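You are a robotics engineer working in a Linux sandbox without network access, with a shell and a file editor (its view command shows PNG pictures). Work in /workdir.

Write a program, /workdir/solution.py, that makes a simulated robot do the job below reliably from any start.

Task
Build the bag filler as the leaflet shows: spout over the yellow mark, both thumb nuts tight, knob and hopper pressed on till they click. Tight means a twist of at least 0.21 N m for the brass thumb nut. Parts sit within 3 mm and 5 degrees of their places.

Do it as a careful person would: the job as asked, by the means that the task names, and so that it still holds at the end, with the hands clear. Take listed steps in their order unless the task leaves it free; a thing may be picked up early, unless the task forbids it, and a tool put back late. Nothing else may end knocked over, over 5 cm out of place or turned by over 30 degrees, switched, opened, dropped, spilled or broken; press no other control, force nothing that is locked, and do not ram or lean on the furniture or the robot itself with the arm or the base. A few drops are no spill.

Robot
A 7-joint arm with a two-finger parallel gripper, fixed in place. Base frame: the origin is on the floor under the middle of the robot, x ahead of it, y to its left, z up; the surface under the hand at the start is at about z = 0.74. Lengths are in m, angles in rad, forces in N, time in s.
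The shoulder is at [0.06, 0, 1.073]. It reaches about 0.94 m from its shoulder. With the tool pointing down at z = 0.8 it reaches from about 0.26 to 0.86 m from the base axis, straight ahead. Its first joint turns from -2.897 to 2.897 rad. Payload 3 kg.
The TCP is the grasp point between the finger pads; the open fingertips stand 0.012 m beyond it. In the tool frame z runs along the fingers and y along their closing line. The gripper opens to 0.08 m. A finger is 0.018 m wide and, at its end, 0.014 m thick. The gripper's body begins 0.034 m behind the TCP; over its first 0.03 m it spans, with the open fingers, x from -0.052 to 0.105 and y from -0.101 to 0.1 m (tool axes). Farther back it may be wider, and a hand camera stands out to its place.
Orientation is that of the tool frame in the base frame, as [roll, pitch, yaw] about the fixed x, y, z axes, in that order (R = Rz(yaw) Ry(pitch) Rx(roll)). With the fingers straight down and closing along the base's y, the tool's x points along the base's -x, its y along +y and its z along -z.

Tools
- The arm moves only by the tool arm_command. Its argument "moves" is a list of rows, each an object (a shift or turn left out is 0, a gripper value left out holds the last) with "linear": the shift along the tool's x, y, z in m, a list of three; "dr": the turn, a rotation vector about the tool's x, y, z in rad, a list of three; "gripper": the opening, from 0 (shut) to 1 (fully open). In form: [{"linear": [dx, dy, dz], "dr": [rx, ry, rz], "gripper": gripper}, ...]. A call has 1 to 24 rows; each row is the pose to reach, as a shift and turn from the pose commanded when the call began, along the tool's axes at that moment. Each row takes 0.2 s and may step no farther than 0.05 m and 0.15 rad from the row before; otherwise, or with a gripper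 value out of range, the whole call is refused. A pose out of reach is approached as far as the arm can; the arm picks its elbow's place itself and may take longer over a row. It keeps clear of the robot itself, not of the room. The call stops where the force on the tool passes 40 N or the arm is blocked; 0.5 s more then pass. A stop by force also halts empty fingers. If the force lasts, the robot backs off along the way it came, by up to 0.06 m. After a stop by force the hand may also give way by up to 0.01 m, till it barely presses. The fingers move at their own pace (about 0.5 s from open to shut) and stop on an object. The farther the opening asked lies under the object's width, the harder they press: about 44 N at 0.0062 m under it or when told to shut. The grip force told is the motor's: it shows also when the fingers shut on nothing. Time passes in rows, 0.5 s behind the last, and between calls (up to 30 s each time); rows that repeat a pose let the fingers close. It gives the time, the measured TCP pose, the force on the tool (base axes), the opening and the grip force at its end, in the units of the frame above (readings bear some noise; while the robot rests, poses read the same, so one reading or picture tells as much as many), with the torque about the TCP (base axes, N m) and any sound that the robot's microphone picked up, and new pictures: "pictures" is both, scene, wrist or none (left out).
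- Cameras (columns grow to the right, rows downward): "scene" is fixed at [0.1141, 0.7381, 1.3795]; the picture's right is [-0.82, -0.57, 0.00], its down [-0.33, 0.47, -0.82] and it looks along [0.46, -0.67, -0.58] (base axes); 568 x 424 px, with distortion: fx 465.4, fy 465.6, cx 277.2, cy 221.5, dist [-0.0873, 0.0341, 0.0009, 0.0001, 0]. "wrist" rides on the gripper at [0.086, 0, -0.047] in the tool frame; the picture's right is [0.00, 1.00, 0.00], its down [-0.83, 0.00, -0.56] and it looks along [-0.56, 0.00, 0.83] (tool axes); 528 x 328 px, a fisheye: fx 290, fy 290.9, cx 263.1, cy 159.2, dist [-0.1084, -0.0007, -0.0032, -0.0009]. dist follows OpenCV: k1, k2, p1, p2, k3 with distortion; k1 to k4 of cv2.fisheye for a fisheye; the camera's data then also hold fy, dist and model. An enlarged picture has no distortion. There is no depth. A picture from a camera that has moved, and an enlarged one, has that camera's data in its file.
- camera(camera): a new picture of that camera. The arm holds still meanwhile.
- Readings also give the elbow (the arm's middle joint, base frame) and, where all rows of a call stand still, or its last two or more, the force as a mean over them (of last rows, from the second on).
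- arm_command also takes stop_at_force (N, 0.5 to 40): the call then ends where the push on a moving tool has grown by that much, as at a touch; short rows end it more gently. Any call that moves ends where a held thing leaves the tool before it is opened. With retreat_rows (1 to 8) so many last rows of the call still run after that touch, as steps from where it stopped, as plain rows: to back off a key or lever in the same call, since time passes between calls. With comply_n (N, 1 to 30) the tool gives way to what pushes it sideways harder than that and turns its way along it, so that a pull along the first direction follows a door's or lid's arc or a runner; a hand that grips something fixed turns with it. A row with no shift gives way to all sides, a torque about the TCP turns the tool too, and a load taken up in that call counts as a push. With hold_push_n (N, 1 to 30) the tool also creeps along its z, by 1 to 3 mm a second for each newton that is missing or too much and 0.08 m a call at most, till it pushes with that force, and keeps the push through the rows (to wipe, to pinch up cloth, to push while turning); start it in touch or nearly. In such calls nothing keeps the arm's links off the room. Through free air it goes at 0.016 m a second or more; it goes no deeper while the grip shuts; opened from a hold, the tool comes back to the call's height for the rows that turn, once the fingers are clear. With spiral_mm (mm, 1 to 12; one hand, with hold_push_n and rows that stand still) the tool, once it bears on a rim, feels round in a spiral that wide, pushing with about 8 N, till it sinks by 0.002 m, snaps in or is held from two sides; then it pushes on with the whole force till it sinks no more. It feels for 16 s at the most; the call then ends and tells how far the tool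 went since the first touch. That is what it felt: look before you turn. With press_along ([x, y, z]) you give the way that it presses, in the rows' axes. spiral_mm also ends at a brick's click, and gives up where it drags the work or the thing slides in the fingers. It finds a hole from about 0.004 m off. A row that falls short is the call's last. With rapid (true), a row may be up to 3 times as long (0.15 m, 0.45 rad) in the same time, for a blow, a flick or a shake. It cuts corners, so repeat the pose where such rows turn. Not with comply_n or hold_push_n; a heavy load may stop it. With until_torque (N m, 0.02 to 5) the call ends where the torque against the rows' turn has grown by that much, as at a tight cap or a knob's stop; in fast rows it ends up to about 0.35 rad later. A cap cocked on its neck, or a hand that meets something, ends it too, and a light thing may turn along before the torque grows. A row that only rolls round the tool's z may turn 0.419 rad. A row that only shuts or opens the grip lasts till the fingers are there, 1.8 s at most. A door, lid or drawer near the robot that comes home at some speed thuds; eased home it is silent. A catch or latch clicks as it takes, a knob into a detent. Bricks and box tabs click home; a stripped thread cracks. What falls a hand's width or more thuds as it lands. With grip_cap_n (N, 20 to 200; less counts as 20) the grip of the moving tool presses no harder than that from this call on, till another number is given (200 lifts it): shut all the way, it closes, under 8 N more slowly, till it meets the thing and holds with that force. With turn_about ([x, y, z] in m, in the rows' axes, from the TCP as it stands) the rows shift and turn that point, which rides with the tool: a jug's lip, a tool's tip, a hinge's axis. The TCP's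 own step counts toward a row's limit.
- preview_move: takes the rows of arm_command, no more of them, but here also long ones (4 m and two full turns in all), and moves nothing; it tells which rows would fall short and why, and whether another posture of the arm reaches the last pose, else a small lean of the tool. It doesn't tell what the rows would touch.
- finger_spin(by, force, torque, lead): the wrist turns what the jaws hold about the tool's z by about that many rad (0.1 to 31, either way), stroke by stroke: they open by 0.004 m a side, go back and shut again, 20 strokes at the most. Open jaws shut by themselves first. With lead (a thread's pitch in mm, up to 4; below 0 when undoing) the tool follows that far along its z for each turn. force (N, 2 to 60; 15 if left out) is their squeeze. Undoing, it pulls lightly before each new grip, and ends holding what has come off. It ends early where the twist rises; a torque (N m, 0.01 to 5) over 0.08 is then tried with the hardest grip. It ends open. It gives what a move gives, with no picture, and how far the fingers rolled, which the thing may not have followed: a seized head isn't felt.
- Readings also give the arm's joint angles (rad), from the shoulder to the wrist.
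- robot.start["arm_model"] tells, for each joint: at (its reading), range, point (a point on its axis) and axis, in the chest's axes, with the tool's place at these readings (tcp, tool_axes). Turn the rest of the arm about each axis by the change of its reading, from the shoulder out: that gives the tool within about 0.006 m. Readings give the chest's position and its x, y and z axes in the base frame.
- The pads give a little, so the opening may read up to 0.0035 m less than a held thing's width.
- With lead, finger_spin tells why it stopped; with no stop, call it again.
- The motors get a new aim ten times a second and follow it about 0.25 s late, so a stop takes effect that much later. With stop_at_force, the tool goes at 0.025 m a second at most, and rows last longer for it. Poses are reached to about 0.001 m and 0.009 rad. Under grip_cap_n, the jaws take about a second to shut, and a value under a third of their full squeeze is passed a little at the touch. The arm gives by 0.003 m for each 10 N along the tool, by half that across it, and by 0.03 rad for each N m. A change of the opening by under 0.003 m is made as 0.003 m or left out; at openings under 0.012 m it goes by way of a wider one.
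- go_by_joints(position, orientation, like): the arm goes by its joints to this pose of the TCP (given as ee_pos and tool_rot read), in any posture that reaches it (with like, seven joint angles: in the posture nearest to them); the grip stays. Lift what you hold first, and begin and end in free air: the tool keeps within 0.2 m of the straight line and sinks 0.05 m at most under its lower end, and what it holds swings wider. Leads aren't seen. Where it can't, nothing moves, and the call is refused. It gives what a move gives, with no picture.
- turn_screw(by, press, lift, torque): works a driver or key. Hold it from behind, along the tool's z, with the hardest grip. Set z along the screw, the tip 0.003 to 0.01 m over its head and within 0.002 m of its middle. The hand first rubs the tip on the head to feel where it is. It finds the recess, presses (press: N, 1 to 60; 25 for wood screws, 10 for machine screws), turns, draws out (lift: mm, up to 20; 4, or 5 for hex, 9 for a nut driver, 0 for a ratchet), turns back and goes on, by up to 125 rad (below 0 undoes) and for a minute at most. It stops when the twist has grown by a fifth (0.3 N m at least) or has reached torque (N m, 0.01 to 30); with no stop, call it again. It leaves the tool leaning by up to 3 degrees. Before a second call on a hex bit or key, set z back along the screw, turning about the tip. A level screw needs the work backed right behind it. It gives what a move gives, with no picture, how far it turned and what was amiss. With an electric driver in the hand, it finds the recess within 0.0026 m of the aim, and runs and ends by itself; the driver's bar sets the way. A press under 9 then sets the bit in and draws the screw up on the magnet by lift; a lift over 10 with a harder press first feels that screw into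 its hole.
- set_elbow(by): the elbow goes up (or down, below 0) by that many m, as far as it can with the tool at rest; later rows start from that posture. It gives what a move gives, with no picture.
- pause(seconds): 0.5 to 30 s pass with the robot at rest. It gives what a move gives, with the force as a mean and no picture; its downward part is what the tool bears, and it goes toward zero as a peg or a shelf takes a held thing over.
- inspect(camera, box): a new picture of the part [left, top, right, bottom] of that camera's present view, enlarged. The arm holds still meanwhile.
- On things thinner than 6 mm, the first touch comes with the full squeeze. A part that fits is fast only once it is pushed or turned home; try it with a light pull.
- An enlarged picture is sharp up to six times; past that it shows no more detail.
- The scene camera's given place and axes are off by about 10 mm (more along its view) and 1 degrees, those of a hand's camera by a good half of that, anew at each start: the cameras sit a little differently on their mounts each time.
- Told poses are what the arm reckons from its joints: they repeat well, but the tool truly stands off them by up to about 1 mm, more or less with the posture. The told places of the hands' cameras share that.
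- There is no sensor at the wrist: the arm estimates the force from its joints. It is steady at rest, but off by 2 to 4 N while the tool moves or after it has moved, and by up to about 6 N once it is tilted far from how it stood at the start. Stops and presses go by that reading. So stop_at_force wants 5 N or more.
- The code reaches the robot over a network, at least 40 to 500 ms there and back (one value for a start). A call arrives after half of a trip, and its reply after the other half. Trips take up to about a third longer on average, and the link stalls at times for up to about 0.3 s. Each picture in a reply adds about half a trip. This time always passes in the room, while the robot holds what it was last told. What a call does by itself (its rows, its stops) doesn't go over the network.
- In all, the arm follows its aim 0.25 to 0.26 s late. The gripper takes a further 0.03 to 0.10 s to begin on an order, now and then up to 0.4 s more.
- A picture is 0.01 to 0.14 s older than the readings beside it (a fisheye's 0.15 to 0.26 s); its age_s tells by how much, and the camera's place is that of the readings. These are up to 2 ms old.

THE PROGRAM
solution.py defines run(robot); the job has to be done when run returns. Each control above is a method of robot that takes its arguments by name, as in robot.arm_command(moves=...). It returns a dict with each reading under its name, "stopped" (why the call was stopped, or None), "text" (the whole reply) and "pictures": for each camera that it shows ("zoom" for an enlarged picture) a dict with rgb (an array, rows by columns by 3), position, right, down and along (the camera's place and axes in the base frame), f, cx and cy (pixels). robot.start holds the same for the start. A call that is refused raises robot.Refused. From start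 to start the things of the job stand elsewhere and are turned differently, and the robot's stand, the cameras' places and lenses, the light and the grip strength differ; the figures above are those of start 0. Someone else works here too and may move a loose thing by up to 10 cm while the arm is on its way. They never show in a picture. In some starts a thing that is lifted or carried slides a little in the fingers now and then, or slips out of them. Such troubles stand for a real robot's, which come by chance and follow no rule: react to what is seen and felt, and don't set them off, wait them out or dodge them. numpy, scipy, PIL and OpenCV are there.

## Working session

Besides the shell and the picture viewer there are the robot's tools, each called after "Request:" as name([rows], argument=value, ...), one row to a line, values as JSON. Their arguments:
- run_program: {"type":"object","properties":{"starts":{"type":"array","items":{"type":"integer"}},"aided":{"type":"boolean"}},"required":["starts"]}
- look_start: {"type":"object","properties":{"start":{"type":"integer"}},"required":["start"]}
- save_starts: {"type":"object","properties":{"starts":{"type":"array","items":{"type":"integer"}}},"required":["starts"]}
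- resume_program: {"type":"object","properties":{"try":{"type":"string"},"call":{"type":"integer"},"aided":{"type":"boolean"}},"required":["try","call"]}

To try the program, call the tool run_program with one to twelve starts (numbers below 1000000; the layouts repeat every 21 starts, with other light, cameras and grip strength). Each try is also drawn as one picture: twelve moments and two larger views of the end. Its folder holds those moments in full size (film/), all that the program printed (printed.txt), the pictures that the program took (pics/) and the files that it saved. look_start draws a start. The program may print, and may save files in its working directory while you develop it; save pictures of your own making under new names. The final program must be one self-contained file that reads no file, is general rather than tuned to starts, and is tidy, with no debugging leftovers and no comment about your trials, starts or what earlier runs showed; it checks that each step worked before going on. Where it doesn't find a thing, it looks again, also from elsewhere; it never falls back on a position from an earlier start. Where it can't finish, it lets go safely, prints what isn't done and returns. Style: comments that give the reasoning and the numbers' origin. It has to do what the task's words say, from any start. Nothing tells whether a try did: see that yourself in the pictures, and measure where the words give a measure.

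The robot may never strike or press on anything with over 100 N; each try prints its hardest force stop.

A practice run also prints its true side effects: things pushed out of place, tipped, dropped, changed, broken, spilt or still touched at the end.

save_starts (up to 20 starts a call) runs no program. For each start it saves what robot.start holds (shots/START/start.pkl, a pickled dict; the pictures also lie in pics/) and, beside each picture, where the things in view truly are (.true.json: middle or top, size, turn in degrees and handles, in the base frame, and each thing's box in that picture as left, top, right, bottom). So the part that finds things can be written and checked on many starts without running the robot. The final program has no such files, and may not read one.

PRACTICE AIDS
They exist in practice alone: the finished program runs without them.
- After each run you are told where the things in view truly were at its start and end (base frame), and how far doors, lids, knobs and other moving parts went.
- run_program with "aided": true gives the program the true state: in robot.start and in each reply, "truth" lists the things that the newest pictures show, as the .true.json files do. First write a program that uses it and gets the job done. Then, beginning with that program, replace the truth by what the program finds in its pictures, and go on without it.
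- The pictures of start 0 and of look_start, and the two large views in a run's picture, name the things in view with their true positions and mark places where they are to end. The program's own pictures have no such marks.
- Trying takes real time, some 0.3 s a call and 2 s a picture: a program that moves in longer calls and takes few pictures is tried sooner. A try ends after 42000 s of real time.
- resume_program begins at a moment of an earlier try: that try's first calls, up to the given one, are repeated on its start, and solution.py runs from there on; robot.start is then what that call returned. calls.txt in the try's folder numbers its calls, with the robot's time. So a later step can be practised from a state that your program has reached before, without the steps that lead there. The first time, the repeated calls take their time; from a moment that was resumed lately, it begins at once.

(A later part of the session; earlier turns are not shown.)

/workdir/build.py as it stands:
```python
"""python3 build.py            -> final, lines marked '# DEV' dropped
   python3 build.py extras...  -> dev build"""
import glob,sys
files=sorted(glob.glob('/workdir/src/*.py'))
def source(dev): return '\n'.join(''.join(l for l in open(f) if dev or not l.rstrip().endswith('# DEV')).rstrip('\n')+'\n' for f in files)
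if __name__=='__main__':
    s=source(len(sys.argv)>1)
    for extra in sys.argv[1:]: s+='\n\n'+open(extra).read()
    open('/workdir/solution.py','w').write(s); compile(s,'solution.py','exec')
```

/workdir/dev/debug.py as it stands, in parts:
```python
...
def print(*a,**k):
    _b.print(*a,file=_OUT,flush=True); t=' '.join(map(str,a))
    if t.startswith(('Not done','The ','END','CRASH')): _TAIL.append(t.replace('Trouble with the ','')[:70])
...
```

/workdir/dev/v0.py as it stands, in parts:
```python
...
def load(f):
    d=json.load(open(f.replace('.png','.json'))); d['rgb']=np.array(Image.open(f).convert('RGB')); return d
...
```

View /workdir/runs/024_start135/film.png

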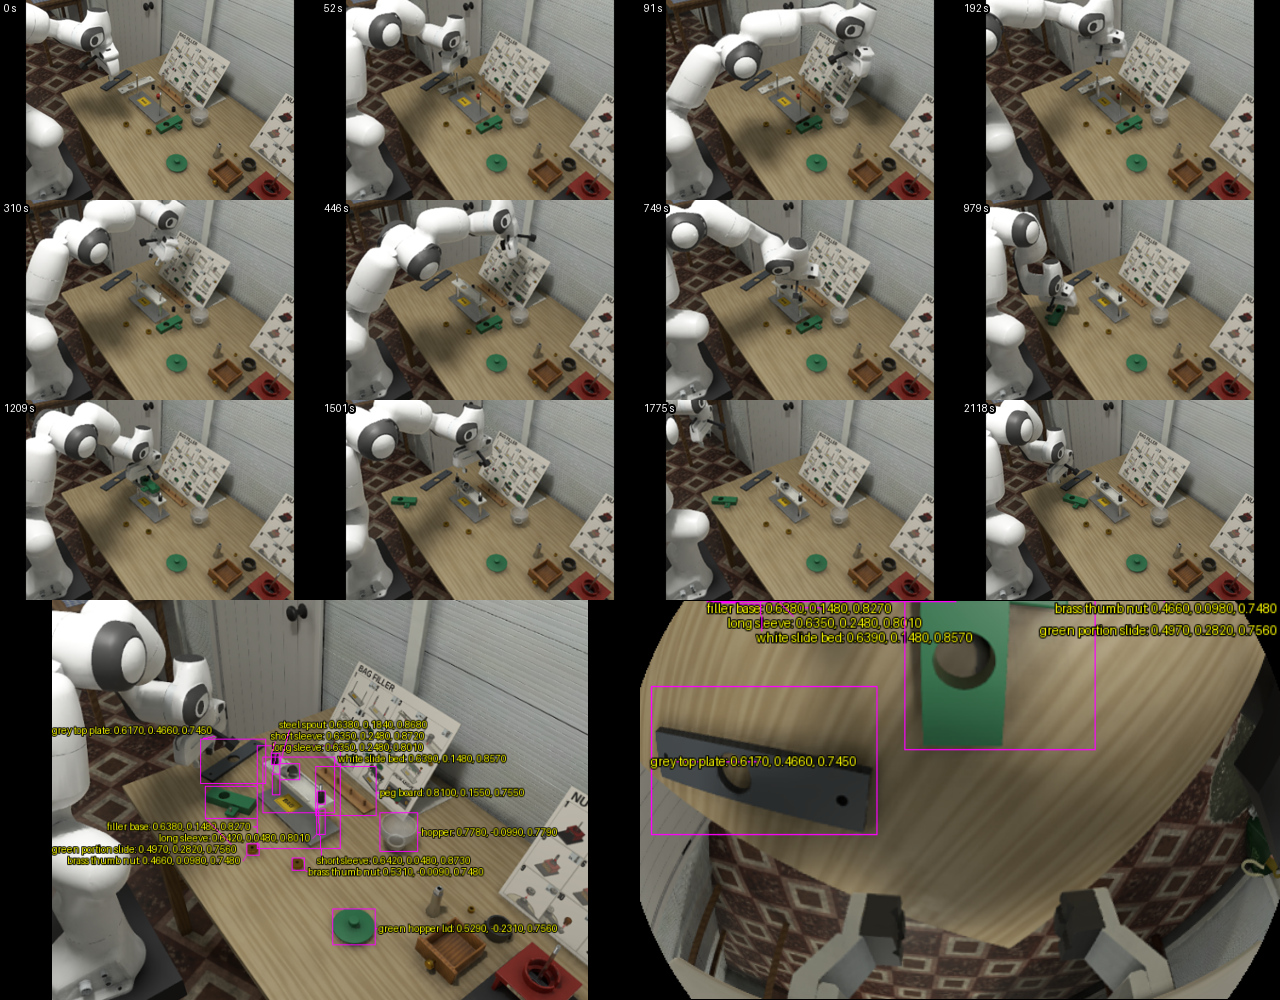

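```bash
cd /workdir; ls runs/024_start135 runs/024_start135/film; ls runs/024_start135/pics | wc -l; head -c 1500 runs/024_start135/calls.txt; cat dev/debug.py; cat dev/lib.py
```

```text
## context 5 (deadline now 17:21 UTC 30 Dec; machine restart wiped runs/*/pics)
dev build logs to runs/*/log.txt; dev/ed.py rep(); dev/t_fall.py = mock with fallen parts; rough_pick added
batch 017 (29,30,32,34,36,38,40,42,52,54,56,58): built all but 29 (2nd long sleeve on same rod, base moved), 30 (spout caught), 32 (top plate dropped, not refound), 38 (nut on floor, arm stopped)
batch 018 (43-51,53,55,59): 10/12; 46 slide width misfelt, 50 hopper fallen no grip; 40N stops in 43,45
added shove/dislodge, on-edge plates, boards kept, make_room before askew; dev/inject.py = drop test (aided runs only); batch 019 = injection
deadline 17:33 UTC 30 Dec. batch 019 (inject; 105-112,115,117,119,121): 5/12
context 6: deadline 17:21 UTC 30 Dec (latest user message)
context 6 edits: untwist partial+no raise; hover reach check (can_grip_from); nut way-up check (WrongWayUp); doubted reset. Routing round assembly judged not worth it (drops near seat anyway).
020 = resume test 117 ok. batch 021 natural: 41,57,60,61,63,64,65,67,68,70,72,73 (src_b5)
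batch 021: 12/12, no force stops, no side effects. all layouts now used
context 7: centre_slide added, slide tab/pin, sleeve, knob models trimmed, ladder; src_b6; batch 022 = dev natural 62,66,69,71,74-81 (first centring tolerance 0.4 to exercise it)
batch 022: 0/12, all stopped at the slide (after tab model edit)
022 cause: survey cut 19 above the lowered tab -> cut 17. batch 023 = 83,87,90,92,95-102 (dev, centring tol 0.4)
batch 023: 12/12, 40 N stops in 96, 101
runs/024_start135:
calls.txt
film
film.png
pics
printed.txt
solution.py

runs/024_start135/film:
00_0s.png
01_52s.png
02_91s.png
03_192s.png
04_310s.png
05_446s.png
06_749s.png
07_979s.png
08_1209s.png
09_1501s.png
10_1775s.png
11_2118s.png
556
1 1.3 s arm_command
2 2.5 s arm_command
3 6.6 s arm_command
4 6.9 s inspect
5 9.5 s arm_command
6 9.9 s inspect
7 12.5 s arm_command
8 12.8 s inspect
9 15.4 s arm_command
10 15.7 s inspect
11 18.3 s arm_command
12 18.7 s inspect
13 21.3 s arm_command
14 21.6 s inspect
15 24.2 s arm_command
16 24.6 s inspect
17 27.2 s arm_command
18 27.5 s inspect
19 30.1 s arm_command
20 30.5 s inspect
21 39.8 s arm_command
22 42.5 s arm_command
23 42.8 s inspect
24 45.3 s arm_command
25 45.6 s inspect
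26 47.8 s arm_command
27 48.1 s inspect
28 52.4 s arm_command
29 52.7 s inspect
30 54.9 s arm_command
31 55.3 s inspect
32 60.5 s arm_command
33 62.8 s arm_command
34 63.1 s inspect
35 65.3 s arm_command
36 65.6 s inspect
37 69.8 s arm_command
38 70.2 s inspect
39 72.2 s arm_command
40 72.6 s inspect
41 80.1 s arm_command
42 81.5 s arm_command
43 81.9 s inspect
44 84.8 s arm_command
45 85.2 s inspect
46 88.1 s arm_command
47 88.4 s inspect
48 91.4 s arm_command
49 91.8 s inspect
50 94.7 s arm_command
51 95.1 s inspect
52 98.1 s arm_command
53 98.4 s inspect
54 133.6 s arm_command
55 134.9 s arm_command
56 135.2 s inspect
57 137.2 s arm_command
58 140.4 s arm_command
59 140.8 s inspect
60 143.1 s arm_command
61 144.3 s arm_command
62 145.6 s arm_command
63 146.8 s arm_command
64 148.7 s arm_command
65 150.1 s arm_command
66 150.4 s inspect
67 153.4 s arm_command
68 157.5 s arm_command
69 157.9 s inspect
70 160.1 s arm_command
71 160.4 s inspect
72 163.0 s arm_command
73 164.3 s arm_command
74 16import pickle as _pk, time as _t
import builtins as _b
_OUT=open('log.txt','w'); _TAIL=[]
def print(*a,**k):
    _b.print(*a,file=_OUT,flush=True); t=' '.join(map(str,a))
    if t.startswith(('Not done','The ','END','CRASH')): _TAIL.append(t.replace('Trouble with the ','')[:70])
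_LOG=[]; DBG=[]; RANKS={}; _T0=_t.time(); _N=[0]; _SURV=[]
def _f(x):
    if isinstance(x,(str,bool,np.bool_)): return str(x)
    if np.ndim(x): return '['+' '.join(f'{v:.1f}' for v in np.ravel(x))+']'
    return f'{x:.3g}'
def say(*a): print('  ',*map(_f,a),f'#{len(_LOG)-1}',flush=True)
def extra(r):
    keys=('clock','ee_pos','tool_rot','force:','mean force','ft_torque','width','gripper_force','joint angles','elbow','joints allow','chest','truth')
    return ' | '.join(l for l in r['text'].split('\n') if l and not l.startswith(keys))[:420].replace("the force on the tool changed by as much as was asked; the commanded pose now lies on the row's line, as far along as the tool got",'FORCE')
class _Spy:
    def __init__(s,r): s.r=r; s.start=r.start; s.Refused=r.Refused
    def __getattr__(s,name):
        def call(**k):
            _N[0]+=1; r=getattr(s.r,name)(**k)
            if name not in('inspect','camera'):
                e=extra(r)
                if r.get('stopped') or name!='arm_command' or any(w in e for w in('reach','sound','click','thud','spiral','hear')): print('     >',_N[0],name,e,flush=True)
            return r
        return call
def _pack(v): return dict(png=cv2.imencode('.jpg',v.rgb.astype(np.uint8),[1,97])[1],usable=cv2.imencode('.png',v.usable)[1],focal=v.focal,centre=v.centre,told=v.told,pose=v.pose)
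_fit=fit; _QUIET=[0]
def fit(views,shape,guess,spread,sigma=None,others=(),frame=None):
    r=_fit(views,shape,guess,spread,sigma,others,frame)
    kind=[k for k,v in SHAPES.items() if v is shape][0]
    if not _QUIET[0]:
        _LOG.append(dict(kind=kind,guess=guess,spread=spread,sigma=sigma,frame=frame,others=[(o.kind,o.pose) for o in others],found=r[0],support=r[1],views=[_pack(v) for v in views]))
    return r
_surf=Survey.surfaces
def _s(self): _SURV.append([_pack(v) for v in self.views]); return _surf(self)
Survey.surfaces=_s
_look=Workplace.look_round
def _l(self):
    _QUIET[0]=1
    try: _look(self)
    finally: _QUIET[0]=0
    print('SURVEY',_stamp(self),_f(as_six(self.arm.mount_error)*1e3),' '.join(t.kind[:3]+_f(np.round(t.middle()*1e3)).replace('.0','')+(f'L{t.lean():.0f}' if t.lean()>1 else '')+f'r{RANKS.get(t,0):.1f}' for t in self.things()),flush=True)
Workplace.look_round=_l
def _stamp(j): return f"call {_N[0]} sim {j.arm.reply['clock']:.0f} cpu {_t.process_time():.0f} real {_t.time()-_T0:.0f}"
_STATES={}
_mount=Job.place
def _m(self,step):
    print(step.kind.upper(),_stamp(self),flush=True); a=self.arm
    _STATES[_N[0]]=dict(loose=[(t.kind,t.pose) for t in self.loose],built=[(t.kind,t.pose) for t in self.built],boards=[(t.kind,t.pose) for t in self.boards],clutter=self.clutter,bare=self.bare,aim=a.aim,mount_error=a.mount_error,told_mount=a.told_mount,surveys=self.surveys,lens=dict(rgb=np.zeros(a.lens.rgb.shape,np.uint8),f=a.lens.focal[0],fy=a.lens.focal[1],cx=a.lens.centre[0],cy=a.lens.centre[1],model='fisheye',dist=a.lens.dist,position=[0,0,0],right=[1,0,0],down=[0,1,0],along=[0,0,1]))
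    return _mount(self,step)
Job.place=_m
_run=run; RESUME=None
def run(robot):
    spy=_Spy(robot)
    if RESUME:
        st=_pk.load(open(f'/workdir/runs/{RESUME[0]}/states.pkl','rb'))[RESUME[1]]; _N[0]=RESUME[1]
        spy.start=dict(robot.start,pictures={'wrist':st['lens']}); init=Workplace.__init__
        def _i(self,r):
            init(self,r); self.loose=[Thing(*t) for t in st['loose']]; self.built=[Thing(*t) for t in st['built']]
            self.boards=[Thing(*t) for t in st.get('boards',[])]; self.clutter,self.bare,self.surveys=st['clutter'],st['bare'],st['surveys']; a=self.arm; a.aim,a.mount_error,a.told_mount=st['aim'],st['mount_error'],st['told_mount']
        Workplace.__init__=_i
    try: _run(spy)
    except Exception:
        import traceback; print(traceback.format_exc()); _TAIL.append('CRASH')
    finally:
        print('END real',round(_t.time()-_T0))
        _b.print(' | '.join(_TAIL)[-420:])
        for n,o in(('fits',_LOG),('states',_STATES),('surveys',_SURV)): _pk.dump(o,open(n+'.pkl','wb'))
import sys,pickle,json,glob,time
sys.path.insert(0,'/workdir')
import build
DBG=[]; RANKS={}
for _f in build.files: exec(compile(open(_f).read(),_f,'exec'))
from PIL import Image
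np.set_printoptions(linewidth=200,suppress=True,precision=4)
STARTS=[0,3,4,5,8,10,12,13,14,15,17,18]
NAMES={'brass thumb nut':'nut','filler base':'base','green hopper lid':'lid','green portion slide':'slide','grey top plate':'top plate','hopper':'hopper','long sleeve':'long sleeve','short sleeve':'short sleeve','red slide knob':'knob','steel spout':'spout','white slide bed':'bed'}
def thing_pose(t):
    k=NAMES[t['name']]; T=level(*t['centre'][:2],t['foot_top_z'][0],np.radians(t['yaw']))
    if k=='slide': T=T@shift(0,0.017,0)
    return T
def truth(s):
    th={}
    for c in('scene','wrist'):
        for t in json.load(open(f'/workdir/shots/{s}/pics/000_{c}.true.json'))['things']: th[(t['name'],tuple(t['centre']))]=t
    return [(NAMES[t['name']],thing_pose(t),t['tilt']) for t in th.values() if t['name'] in NAMES]
def data(s): return pickle.load(open(f'/workdir/runs/007_start{s}/log.pkl','rb'))
def loadpic(f):
    d=json.load(open(f.replace('.png','.json'))); d['rgb']=np.array(Image.open(f).convert('RGB')); return d
def draw(view,shape,place,others=(),im=None,col=(0,255,255)):
    if im is None: im=(255*(view.rgb/255)**.7).astype(np.uint8).copy(); im[view.usable==0]=im[view.usable==0]//2+[60,0,0]
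    p,n=outline(view,shape,place,others)
    if len(p):
        for u in view.project(carry(place,p)): cv2.circle(im,(int(u[0]*16),int(u[1]*16)),12,col,-1,cv2.LINE_AA,4)
    return im
def sheet(ims,out='/workdir/pics/m.png',cols=3,scale=1):
    h=max(i.shape[0] for i in ims);w=max(i.shape[1] for i in ims);M=np.zeros((h*((len(ims)+cols-1)//cols),w*cols,3),np.uint8)
    for k,i in enumerate(ims): M[k//cols*h:k//cols*h+i.shape[0],k%cols*w:k%cols*w+i.shape[1]]=i if i.ndim==3 else i[...,None]
    if scale!=1: M=cv2.resize(M,None,fx=scale,fy=scale,interpolation=cv2.INTER_AREA)
    Image.fromarray(M).save(out)
def true_things(s):
    out=[]
    for k,P,t in truth(s):
        if t>45: P=lifted(P,.01)@turn(y=np.pi/2)@shift(z=-.0135)
        out.append(Thing(k,P))
    return out
def topmap(things,cloud=None,sc=600):
    im=np.full((int(.95*sc),int(.95*sc),3),255,np.uint8); b=[t for t in things if t.kind=='base'][0]; a=azimuth(b.pose[:3,3])-.15
    F=turn(z=-a)@shift(-.06); px=lambda p:(np.c_[.45-carry(F,p)[:,1],.98-carry(F,p)[:,0]]*sc).astype(int)
    for r in(.5,.6,.7,.8,.9): cv2.circle(im,(int(.45*sc),int(.98*sc)),int(r*sc),(220,220,220))
    if cloud is not None:
        cloud=cloud[np.argsort(cloud[:,2])]
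        for u,c in zip(px(cloud),cv2.applyColorMap(np.clip((cloud[:,2:]-.74)*1000,0,255).astype(np.uint8),cv2.COLORMAP_TURBO)[:,0,::-1]): cv2.circle(im,tuple(u),1,c.tolist(),-1)
    for t in things:
        for u in px(t.points()): cv2.circle(im,tuple(u),0,(90,90,90))
        cv2.putText(im,t.kind[:3],tuple(px(t.middle()[None])[0]+[6,-6]),0,.4,(255,0,0))
    return im
def load_fits(run):
    L=pickle.load(open(f'/workdir/runs/{run}/fits.pkl','rb'))
    for e in L:
        vs=[]
        for d in e['views']:
            v=View(dict(rgb=cv2.imdecode(d['png'],1),f=d['focal'][0],fy=d['focal'][1],cx=d['centre'][0],cy=d['centre'][1],position=d['told'][:3,3],right=d['told'][:3,0],down=d['told'][:3,1],along=d['told'][:3,2]))
            v.pose=d['pose']; v.usable=cv2.imdecode(d['usable'],0); vs.append(v)
        e['views']=vs; e['others']=[Thing(*o) for o in e['others']]
    return L
def show_fits(run,idx=None,cols=6,size=330,guess=False):
    L=load_fits(run); ims=[]
    for i in (range(len(L)) if idx is None else idx):
        e=L[i]; v=e['views'][-1]; im=draw(v,SHAPES[e['kind']],e['found'],e['others'])
        if guess: draw(v,SHAPES[e['kind']],e['guess'],e['others'],im,(255,0,0))
        k=size/max(im.shape); im=cv2.resize(im,None,fx=k,fy=k,interpolation=cv2.INTER_AREA); cv2.putText(im,f"{i} {e['support']:.2f}",(3,14),0,.5,(255,255,0),1); ims.append(im)
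    sheet(ims,cols=cols)
class _A(Arm):
    def __init__(s,st,m):
        s.clicked=False; s.note(st); s.lens=View(st['pictures']['wrist']); s.told_mount=inv(s.pose)@s.lens.told; s.mount_error=m
def survey_views(s):
    m,b=pickle.load(open('/workdir/dev/cal.pkl','rb'))[s]; a=_A(pickle.load(open(f'/workdir/shots/{s}/start.pkl','rb')),m); vs=[]
    for l in data(s)['log']:
        if l['tag']=='cal': continue
        v=View(l['zoom']); v.pose=v.told@m; vs.append(a.view_from(None,v))
    return vs,b
def load_survey(run,i=0):
    vs=[]
    for d in pickle.load(open(f'/workdir/runs/{run}/surveys.pkl','rb'))[i]:
        v=View(dict(rgb=cv2.imdecode(d['png'],1),f=d['focal'][0],fy=d['focal'][1],cx=d['centre'][0],cy=d['centre'][1],position=d['told'][:3,3],right=d['told'][:3,0],down=d['told'][:3,1],along=d['told'][:3,2]))
        v.pose=d['pose']; v.usable=cv2.imdecode(d['usable'],0); vs.append(v)
    return vs
def bright(im): return (255*(im/255)**.7).astype(np.uint8)
def pick_fits(runs,pred):
    return [(r,i,e) for r in runs for i,e in enumerate(load_fits(r)) if pred(r,i,e)]
def show(entries,cols=6,size=280,refit=None,raw=False):
    ims=[]
    for r,i,e in entries:
        v=e['views'][-1]; found,sup=refit(e) if refit else (e['found'],e['support'])
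        v=v.cropped(carry(found,SHAPES[e['kind']].grown(.012))); k=size/max(v.size)
        import copy as _c
        w=_c.copy(v); w.rgb=cv2.resize(v.rgb,None,fx=k,fy=k,interpolation=cv2.INTER_AREA if k<1 else cv2.INTER_CUBIC); w.usable=cv2.resize(v.usable,w.rgb.shape[1::-1]); w.size=np.array(w.rgb.shape[1::-1]); w.focal=v.focal*k; w.centre=(v.centre+.5)*k-.5
        im=bright(w.rgb) if raw else draw(w,SHAPES[e['kind']],found,e['others'])
        cv2.putText(im,f"{r[-2:]} #{i} {sup:.2f}",(3,14),0,.5,(255,255,0),1); ims.append(im)
    sheet(ims,cols=cols)
B14=[f'014_start{s}' for s in (22,23,24,25,26,27,28,31,33,35,37,39)]
```

```bash
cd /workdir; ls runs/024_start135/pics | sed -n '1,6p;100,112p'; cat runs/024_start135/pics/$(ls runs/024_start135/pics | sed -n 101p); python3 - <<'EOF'
L=open('/workdir/runs/024_start135/calls.txt').read().split('\n')
n=0
out=[]
for l in L:
    if 'inspect' in l:
        n+=1; out.append(f"{n}:{l.split()[0]}@{float(l.split()[1]):.0f}")
print(' '.join(out[30:130]))
EOF
```

```text
000_scene.json
000_scene.png
000_wrist.json
000_wrist.png
005_zoom.json
005_zoom.png
186_zoom.png
189_zoom.json
189_zoom.png
191_zoom.json
191_zoom.png
193_zoom.json
193_zoom.png
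195_zoom.json
195_zoom.png
197_zoom.json
197_zoom.png
200_zoom.json
200_zoom.png
{"position": [0.4633, 0.0974, 1.1539], "right": [-0.2322, 0.9727, 0.0016], "down": [0.9434, 0.2248, 0.2437], "along": [0.2367, 0.0581, -0.9698], "f": 364.3, "cx": 264.1, "cy": 286.3, "age_s": 0.176}31:84@192 32:87@198 33:94@208 34:97@215 35:108@238 36:111@246 37:114@253 38:121@263 39:124@272 40:126@275 41:137@298 42:139@310 43:142@317 44:147@330 45:149@334 46:151@337 47:153@340 48:155@343 49:157@346 50:159@349 51:161@352 52:163@355 53:165@358 54:167@366 55:169@369 56:171@373 57:173@376 58:175@380 59:177@383 60:179@386 61:182@423 62:186@433 63:197@456 64:199@459 65:201@462 66:203@465 67:205@468 68:207@471 69:209@474 70:211@477 71:213@480 72:215@483 73:217@493 74:221@503 75:223@506 76:225@510 77:227@514 78:229@517 79:231@521 80:234@559 81:237@565 82:242@572 83:245@581 84:255@600 85:257@612 86:261@620 87:268@630 88:271@639 89:282@660 90:284@673 91:288@683 92:295@692 93:298@701 94:309@722 95:312@752 96:319@762 97:323@774 98:330@794 99:334@802 100:341@813 101:345@824 102:350@834 103:352@839 104:357@851 105:359@856 106:371@882 107:373@885 108:375@888 109:377@891 110:379@894 111:381@898 112:383@901 113:385@904 114:387@907 115:389@916 116:391@919 117:393@923 118:395@926 119:397@930 120:399@933 121:401@967 122:404@974 123:411@984 124:414@993 125:419@1004 126:421@1009 127:426@1020 128:428@1025 129:441@1053 130:443@1056
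```

View /workdir/runs/024_start130/film.png

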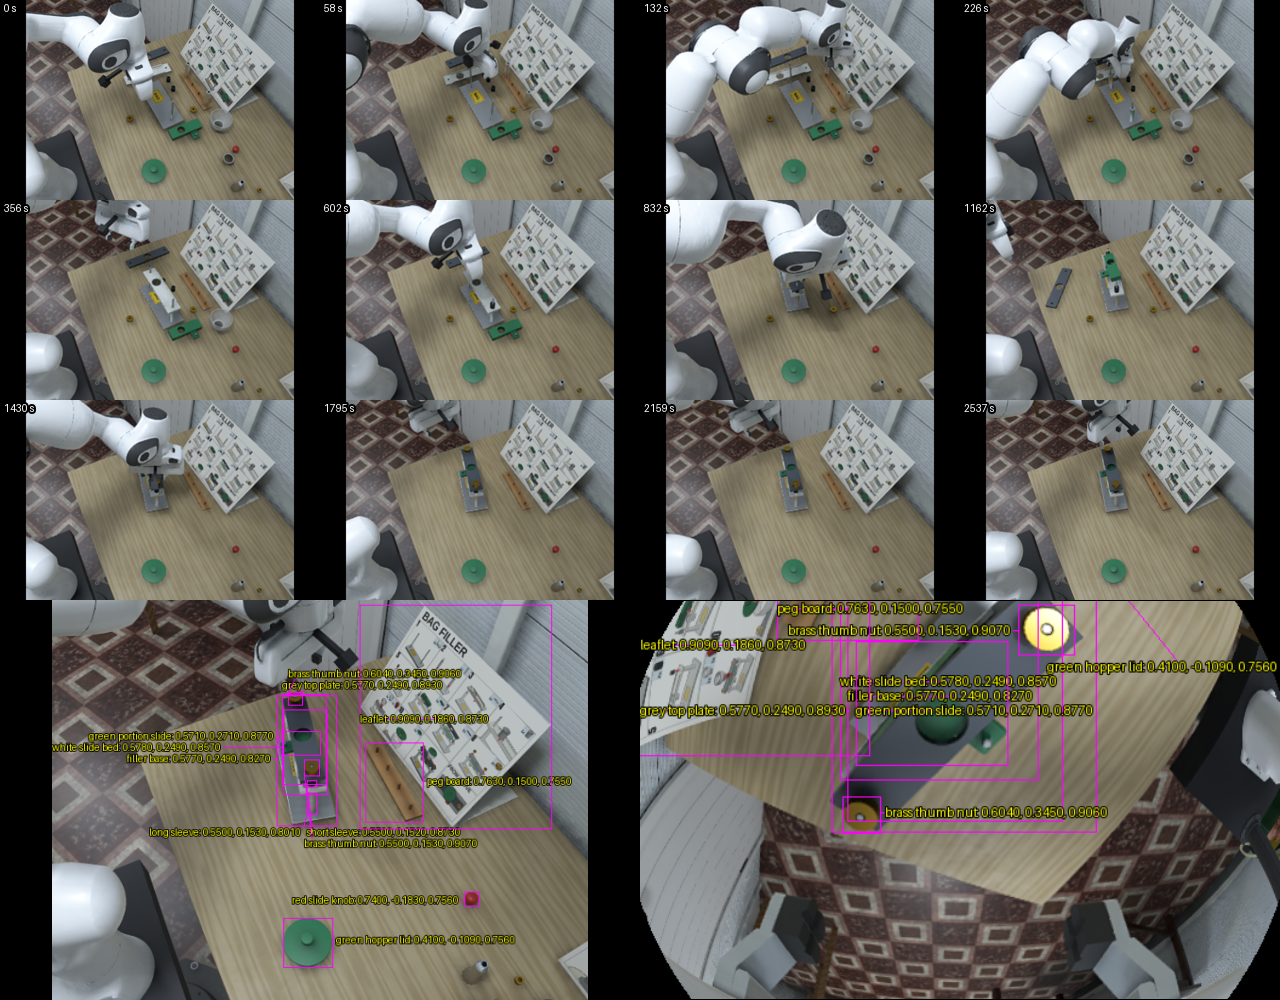

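View /workdir/runs/024_start129/film.png

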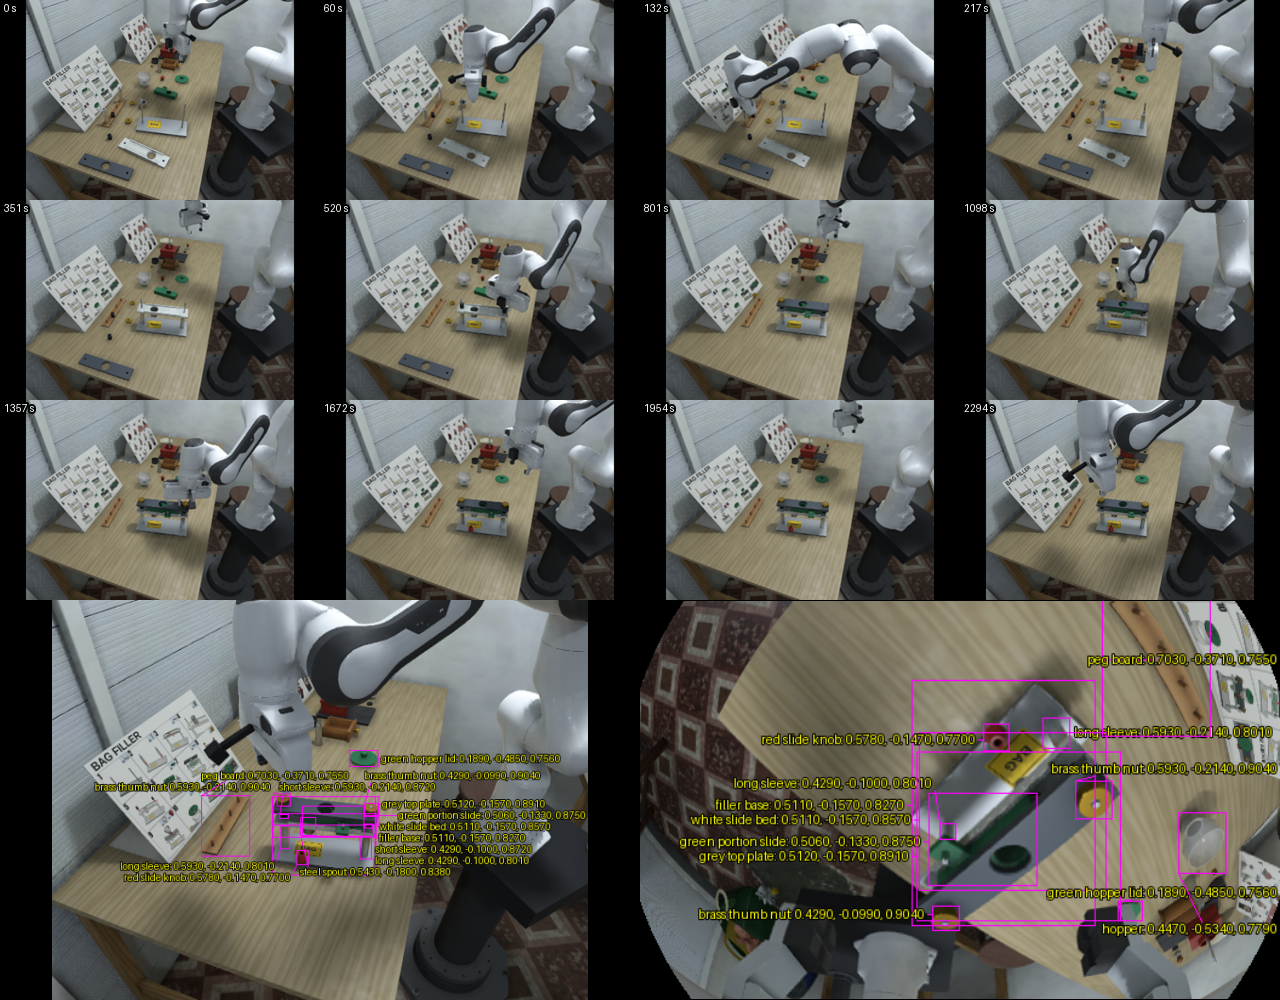

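```bash
cd /workdir && cat > dev/contact.py <<'EOF'
"""contact.py run first last [cols] [size] [maxf]: sheet of the zoom pictures in a range of calls"""
import sys,glob,os,cv2,numpy as np,json
from PIL import Image
r,a,b=sys.argv[1],int(sys.argv[2]),int(sys.argv[3]); cols=int(sys.argv[4]) if len(sys.argv)>4 else 6; size=int(sys.argv[5]) if len(sys.argv)>5 else 260
T={int(l.split()[0]):float(l.split()[1]) for l in open(f'/workdir/runs/{r}/calls.txt') if l.strip()}
ims=[]
for f in sorted(glob.glob(f'/workdir/runs/{r}/pics/*_zoom.png'),key=lambda f:int(os.path.basename(f).split('_')[0])):
    n=int(os.path.basename(f).split('_')[0])
    if not a<=n<=b: continue
    d=json.load(open(f[:-3]+'json'))
    if os.environ.get('NOSURVEY') and d['position'][2]>1.1 and abs(d['f']-364)<60 : continue
    im=np.array(Image.open(f).convert('RGB')); im=(255*(im/255)**.75).astype(np.uint8); k=size/max(im.shape); im=cv2.resize(im,None,fx=k,fy=k,interpolation=cv2.INTER_AREA)
    cv2.putText(im,f"{n} {T.get(n-1,0):.0f}s",(3,14),0,.5,(255,255,0),1); ims.append(im)
M=np.zeros((size*((len(ims)+cols-1)//cols),size*cols,3),np.uint8)
for k,i in enumerate(ims): M[k//cols*size:k//cols*size+i.shape[0],k%cols*size:k%cols*size+i.shape[1]]=i[:size,:size]
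Image.fromarray(M).save(os.environ.get('OUT','/workdir/pics/m.png')); print(len(ims))
EOF
NOSURVEY=1 python3 dev/contact.py 024_start135 135 345 6 240
```

```text
24
```

View /workdir/pics/m.png

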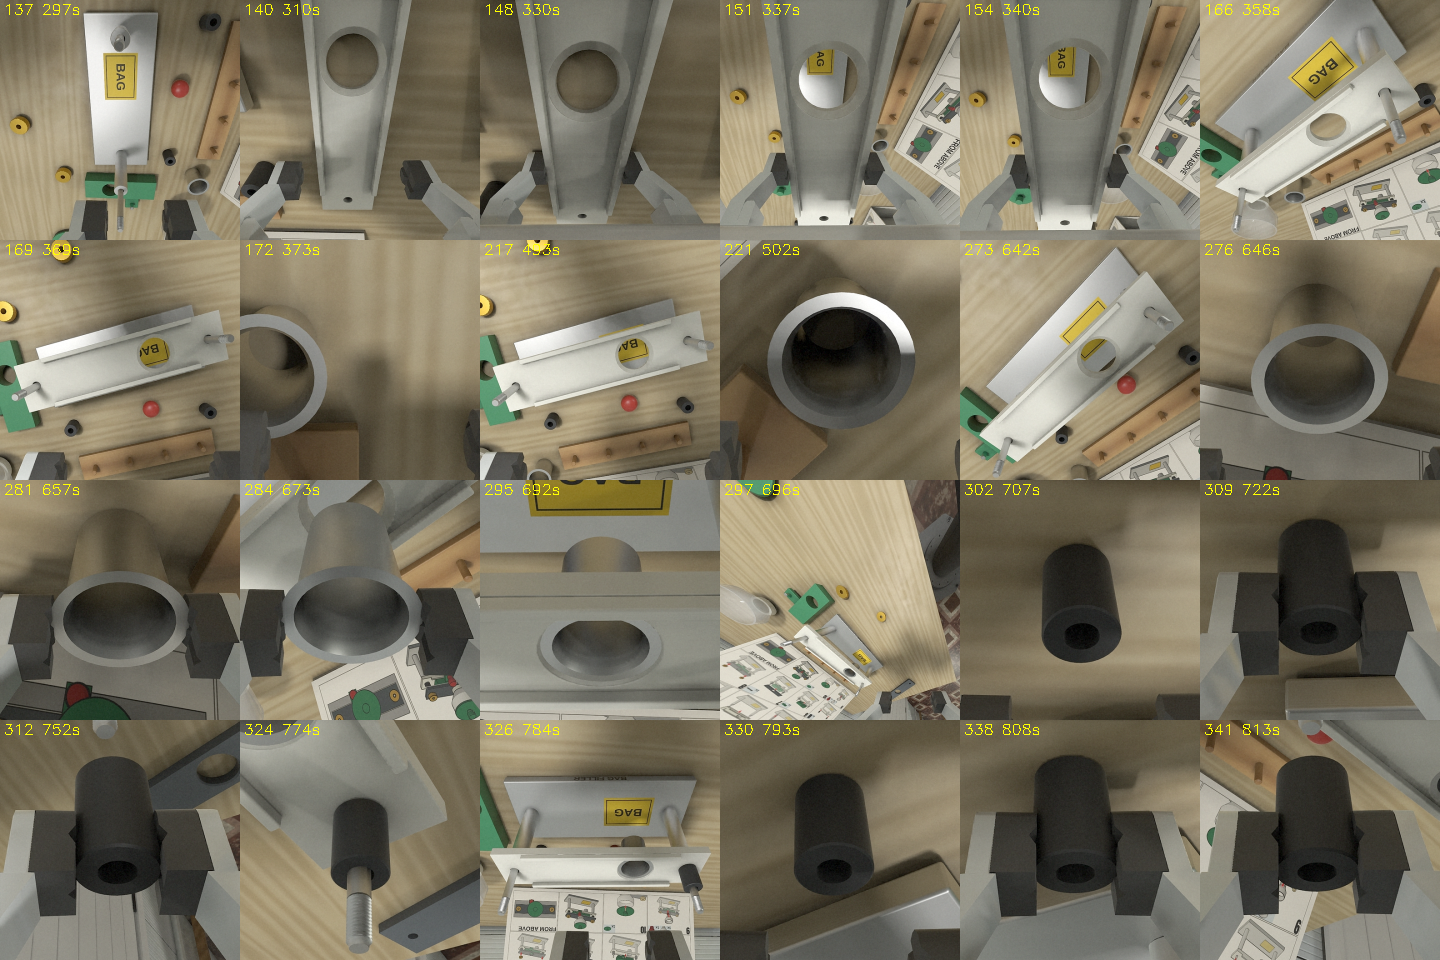

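```bash
cd /workdir && NOSURVEY=1 python3 dev/contact.py 024_start135 342 560 6 240; awk '$2>800 && $2<1000' runs/024_start135/calls.txt | head -0; ls runs/024_start135/pics | tail -2; tail -1 runs/024_start135/calls.txt
```

```text
28
934_zoom.json
934_zoom.png
877 2118.1 s arm_command
```

View /workdir/pics/m.png

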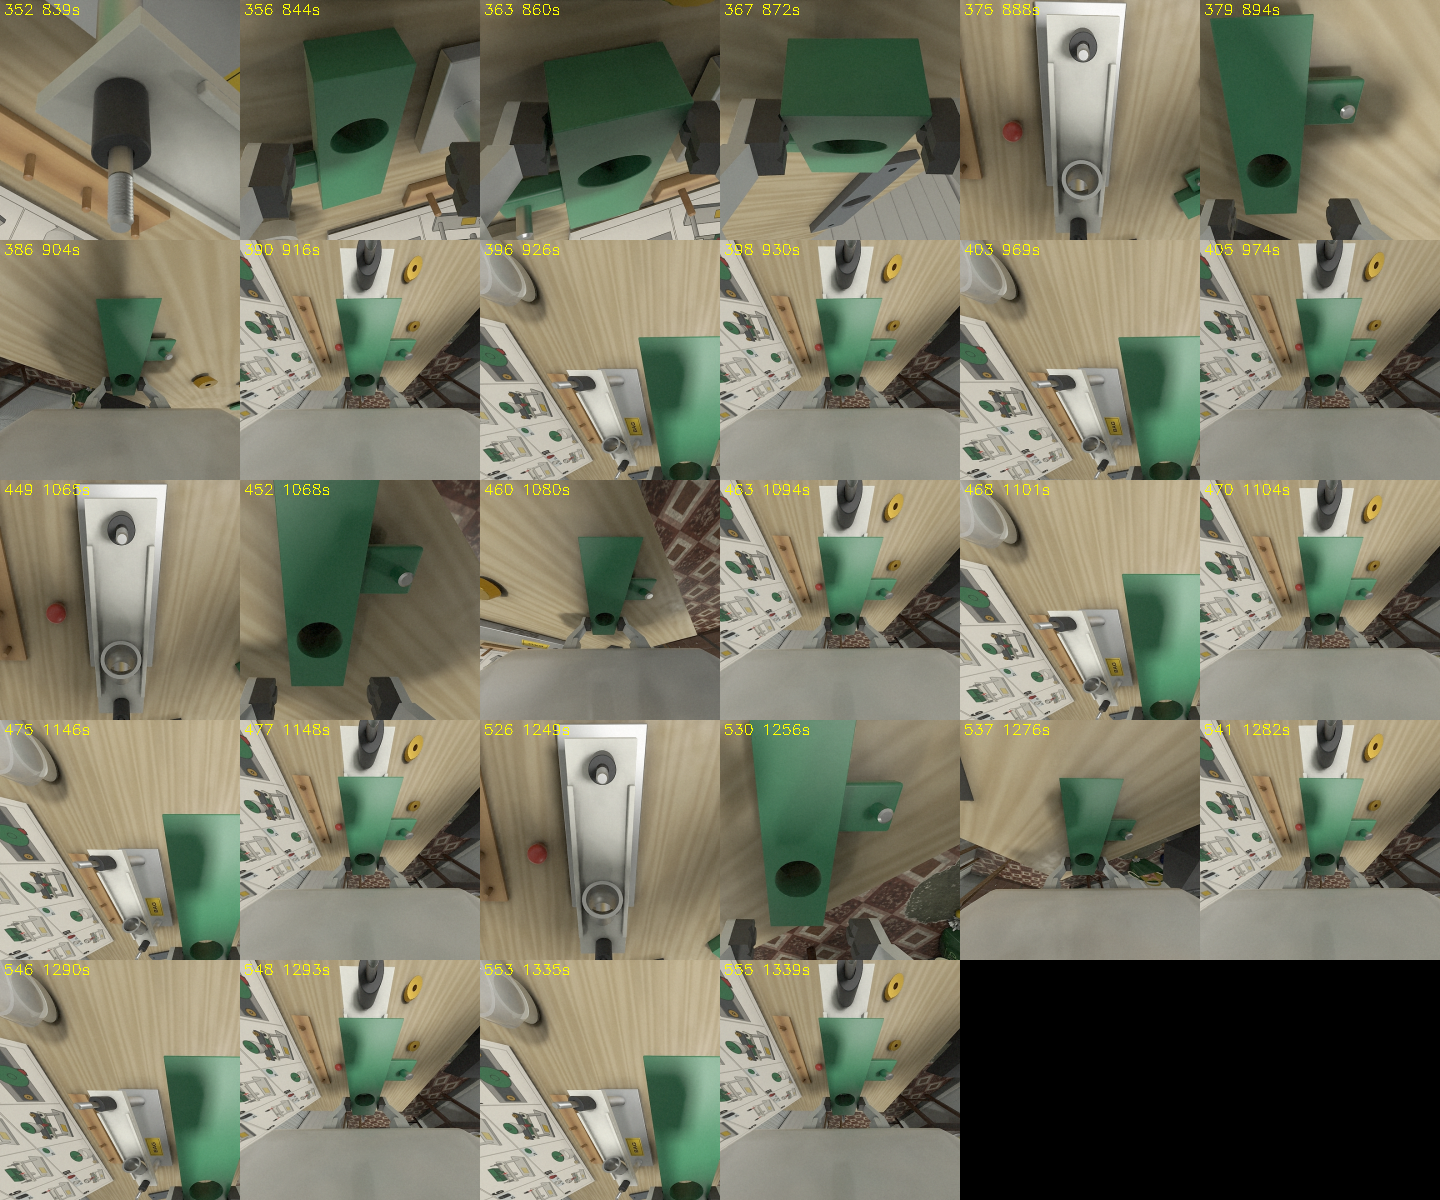

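```bash
cd /workdir && NOSURVEY=1 python3 dev/contact.py 024_start130 170 640 8 190
```

```text
42
```

View /workdir/pics/m.png

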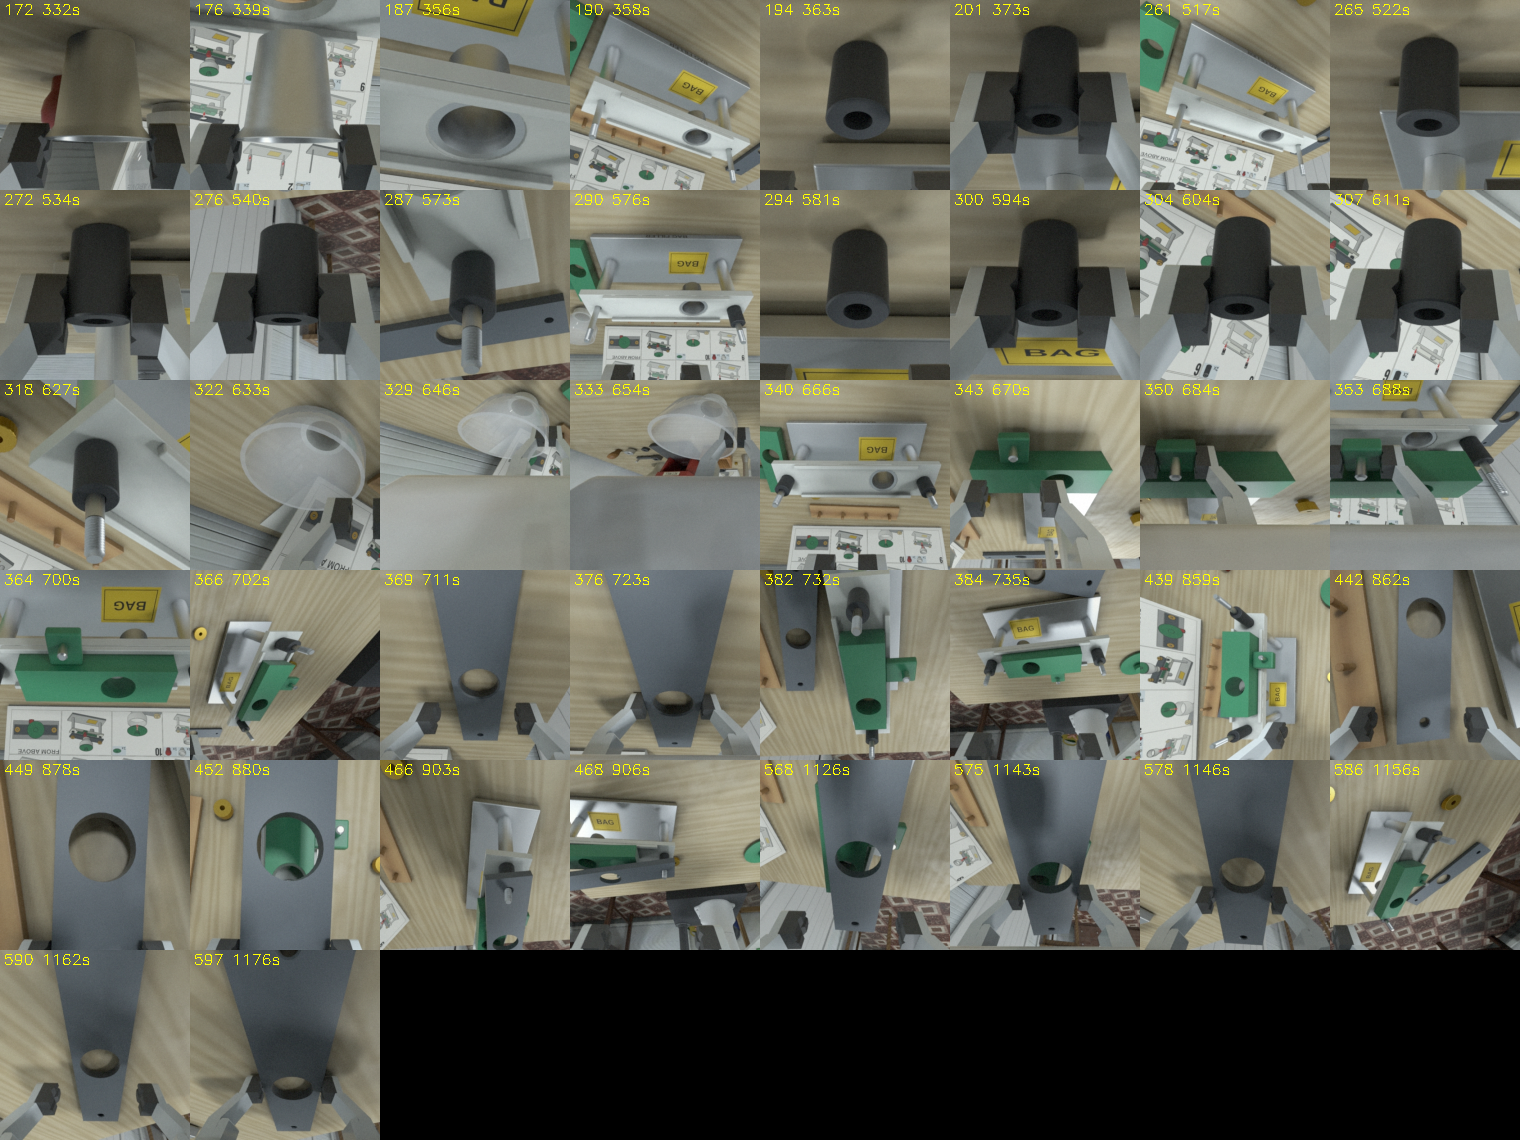

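```bash
cd /workdir && python3 - <<'EOF'
import json,glob,os,numpy as np,cv2
from PIL import Image
r='024_start130'
ns=[376,382,439,452,466,468]
ims=[]
for n in ns:
    im=np.array(Image.open(f'runs/{r}/pics/{n}_zoom.png').convert('RGB')); d=json.load(open(f'runs/{r}/pics/{n}_zoom.json')); print(n,d['position'],d['along'],d['f'])
    im=(255*(im/255)**.7).astype(np.uint8); k=460/max(im.shape); ims.append(cv2.resize(im,None,fx=k,fy=k,interpolation=cv2.INTER_AREA))
M=np.zeros((920,1380,3),np.uint8)
for k,i in enumerate(ims): M[k//3*460:k//3*460+i.shape[0],k%3*460:k%3*460+i.shape[1]]=i
Image.fromarray(M).save('pics/m.png')
pics=sorted(int(os.path.basename(f).split('_')[0]) for f in glob.glob(f'runs/{r}/pics/*_zoom.png'))
calls=[l.split() for l in open(f'runs/{r}/calls.txt')]
ins=[c for c in calls if c[-1]=='inspect']
m={int(c[0]):p for c,p in zip(ins,pics)}
print(' '.join(f"{c[0]}@{c[1]}"+(f"[pic{m[int(c[0])]}]" if int(c[0]) in m else '') for c in calls if 330<int(c[0])<352 or 398<int(c[0])<432))
EOF
```

```text
376 [0.5655, 0.4468, 0.8003] [0.5567, 0.0182, -0.8305] 272.9
382 [0.5634, -0.0369, 1.0698] [0.0586, 0.7828, -0.6195] 634.4
439 [0.4209, 0.1767, 1.0479] [-0.0025, -0.014, -0.9999] 286.4
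452 [0.5772, 0.1764, 1.0353] [-0.0176, -0.0067, -0.9998] 474.3
466 [0.5526, -0.0358, 1.0701] [0.1096, 0.7765, -0.6206] 627.9
468 [0.7634, 0.1196, 1.0707] [-0.7655, 0.1633, -0.6224] 419.3
331@652.7 332@653.6 333@654.6 334@655.6 335@657.1 336@658.3 337@658.4[pic376] 338@661.2 339@665.7 340@667.0 341@669.8 342@669.9[pic382] 343@674.0 344@674.0[pic384] 345@676.3 346@677.4 347@682.3 348@683.8 349@683.9[pic389] 350@686.1 351@686.2[pic391] 399@794.9[pic442] 400@797.0 401@798.0 402@798.9 403@799.9 404@801.6 405@802.8 406@802.9[pic449] 407@805.7 408@809.9 409@810.0[pic452] 410@812.5 411@813.5 412@814.4 413@815.4 414@817.7 415@819.5 416@820.7 417@822.0 418@823.3 419@827.4 420@828.8 421@832.1 422@832.2[pic466] 423@836.4 424@836.6[pic468] 425@839.0 426@840.1 427@845.0 428@846.4 429@846.4[pic473] 430@848.9 431@848.9[pic475]
```

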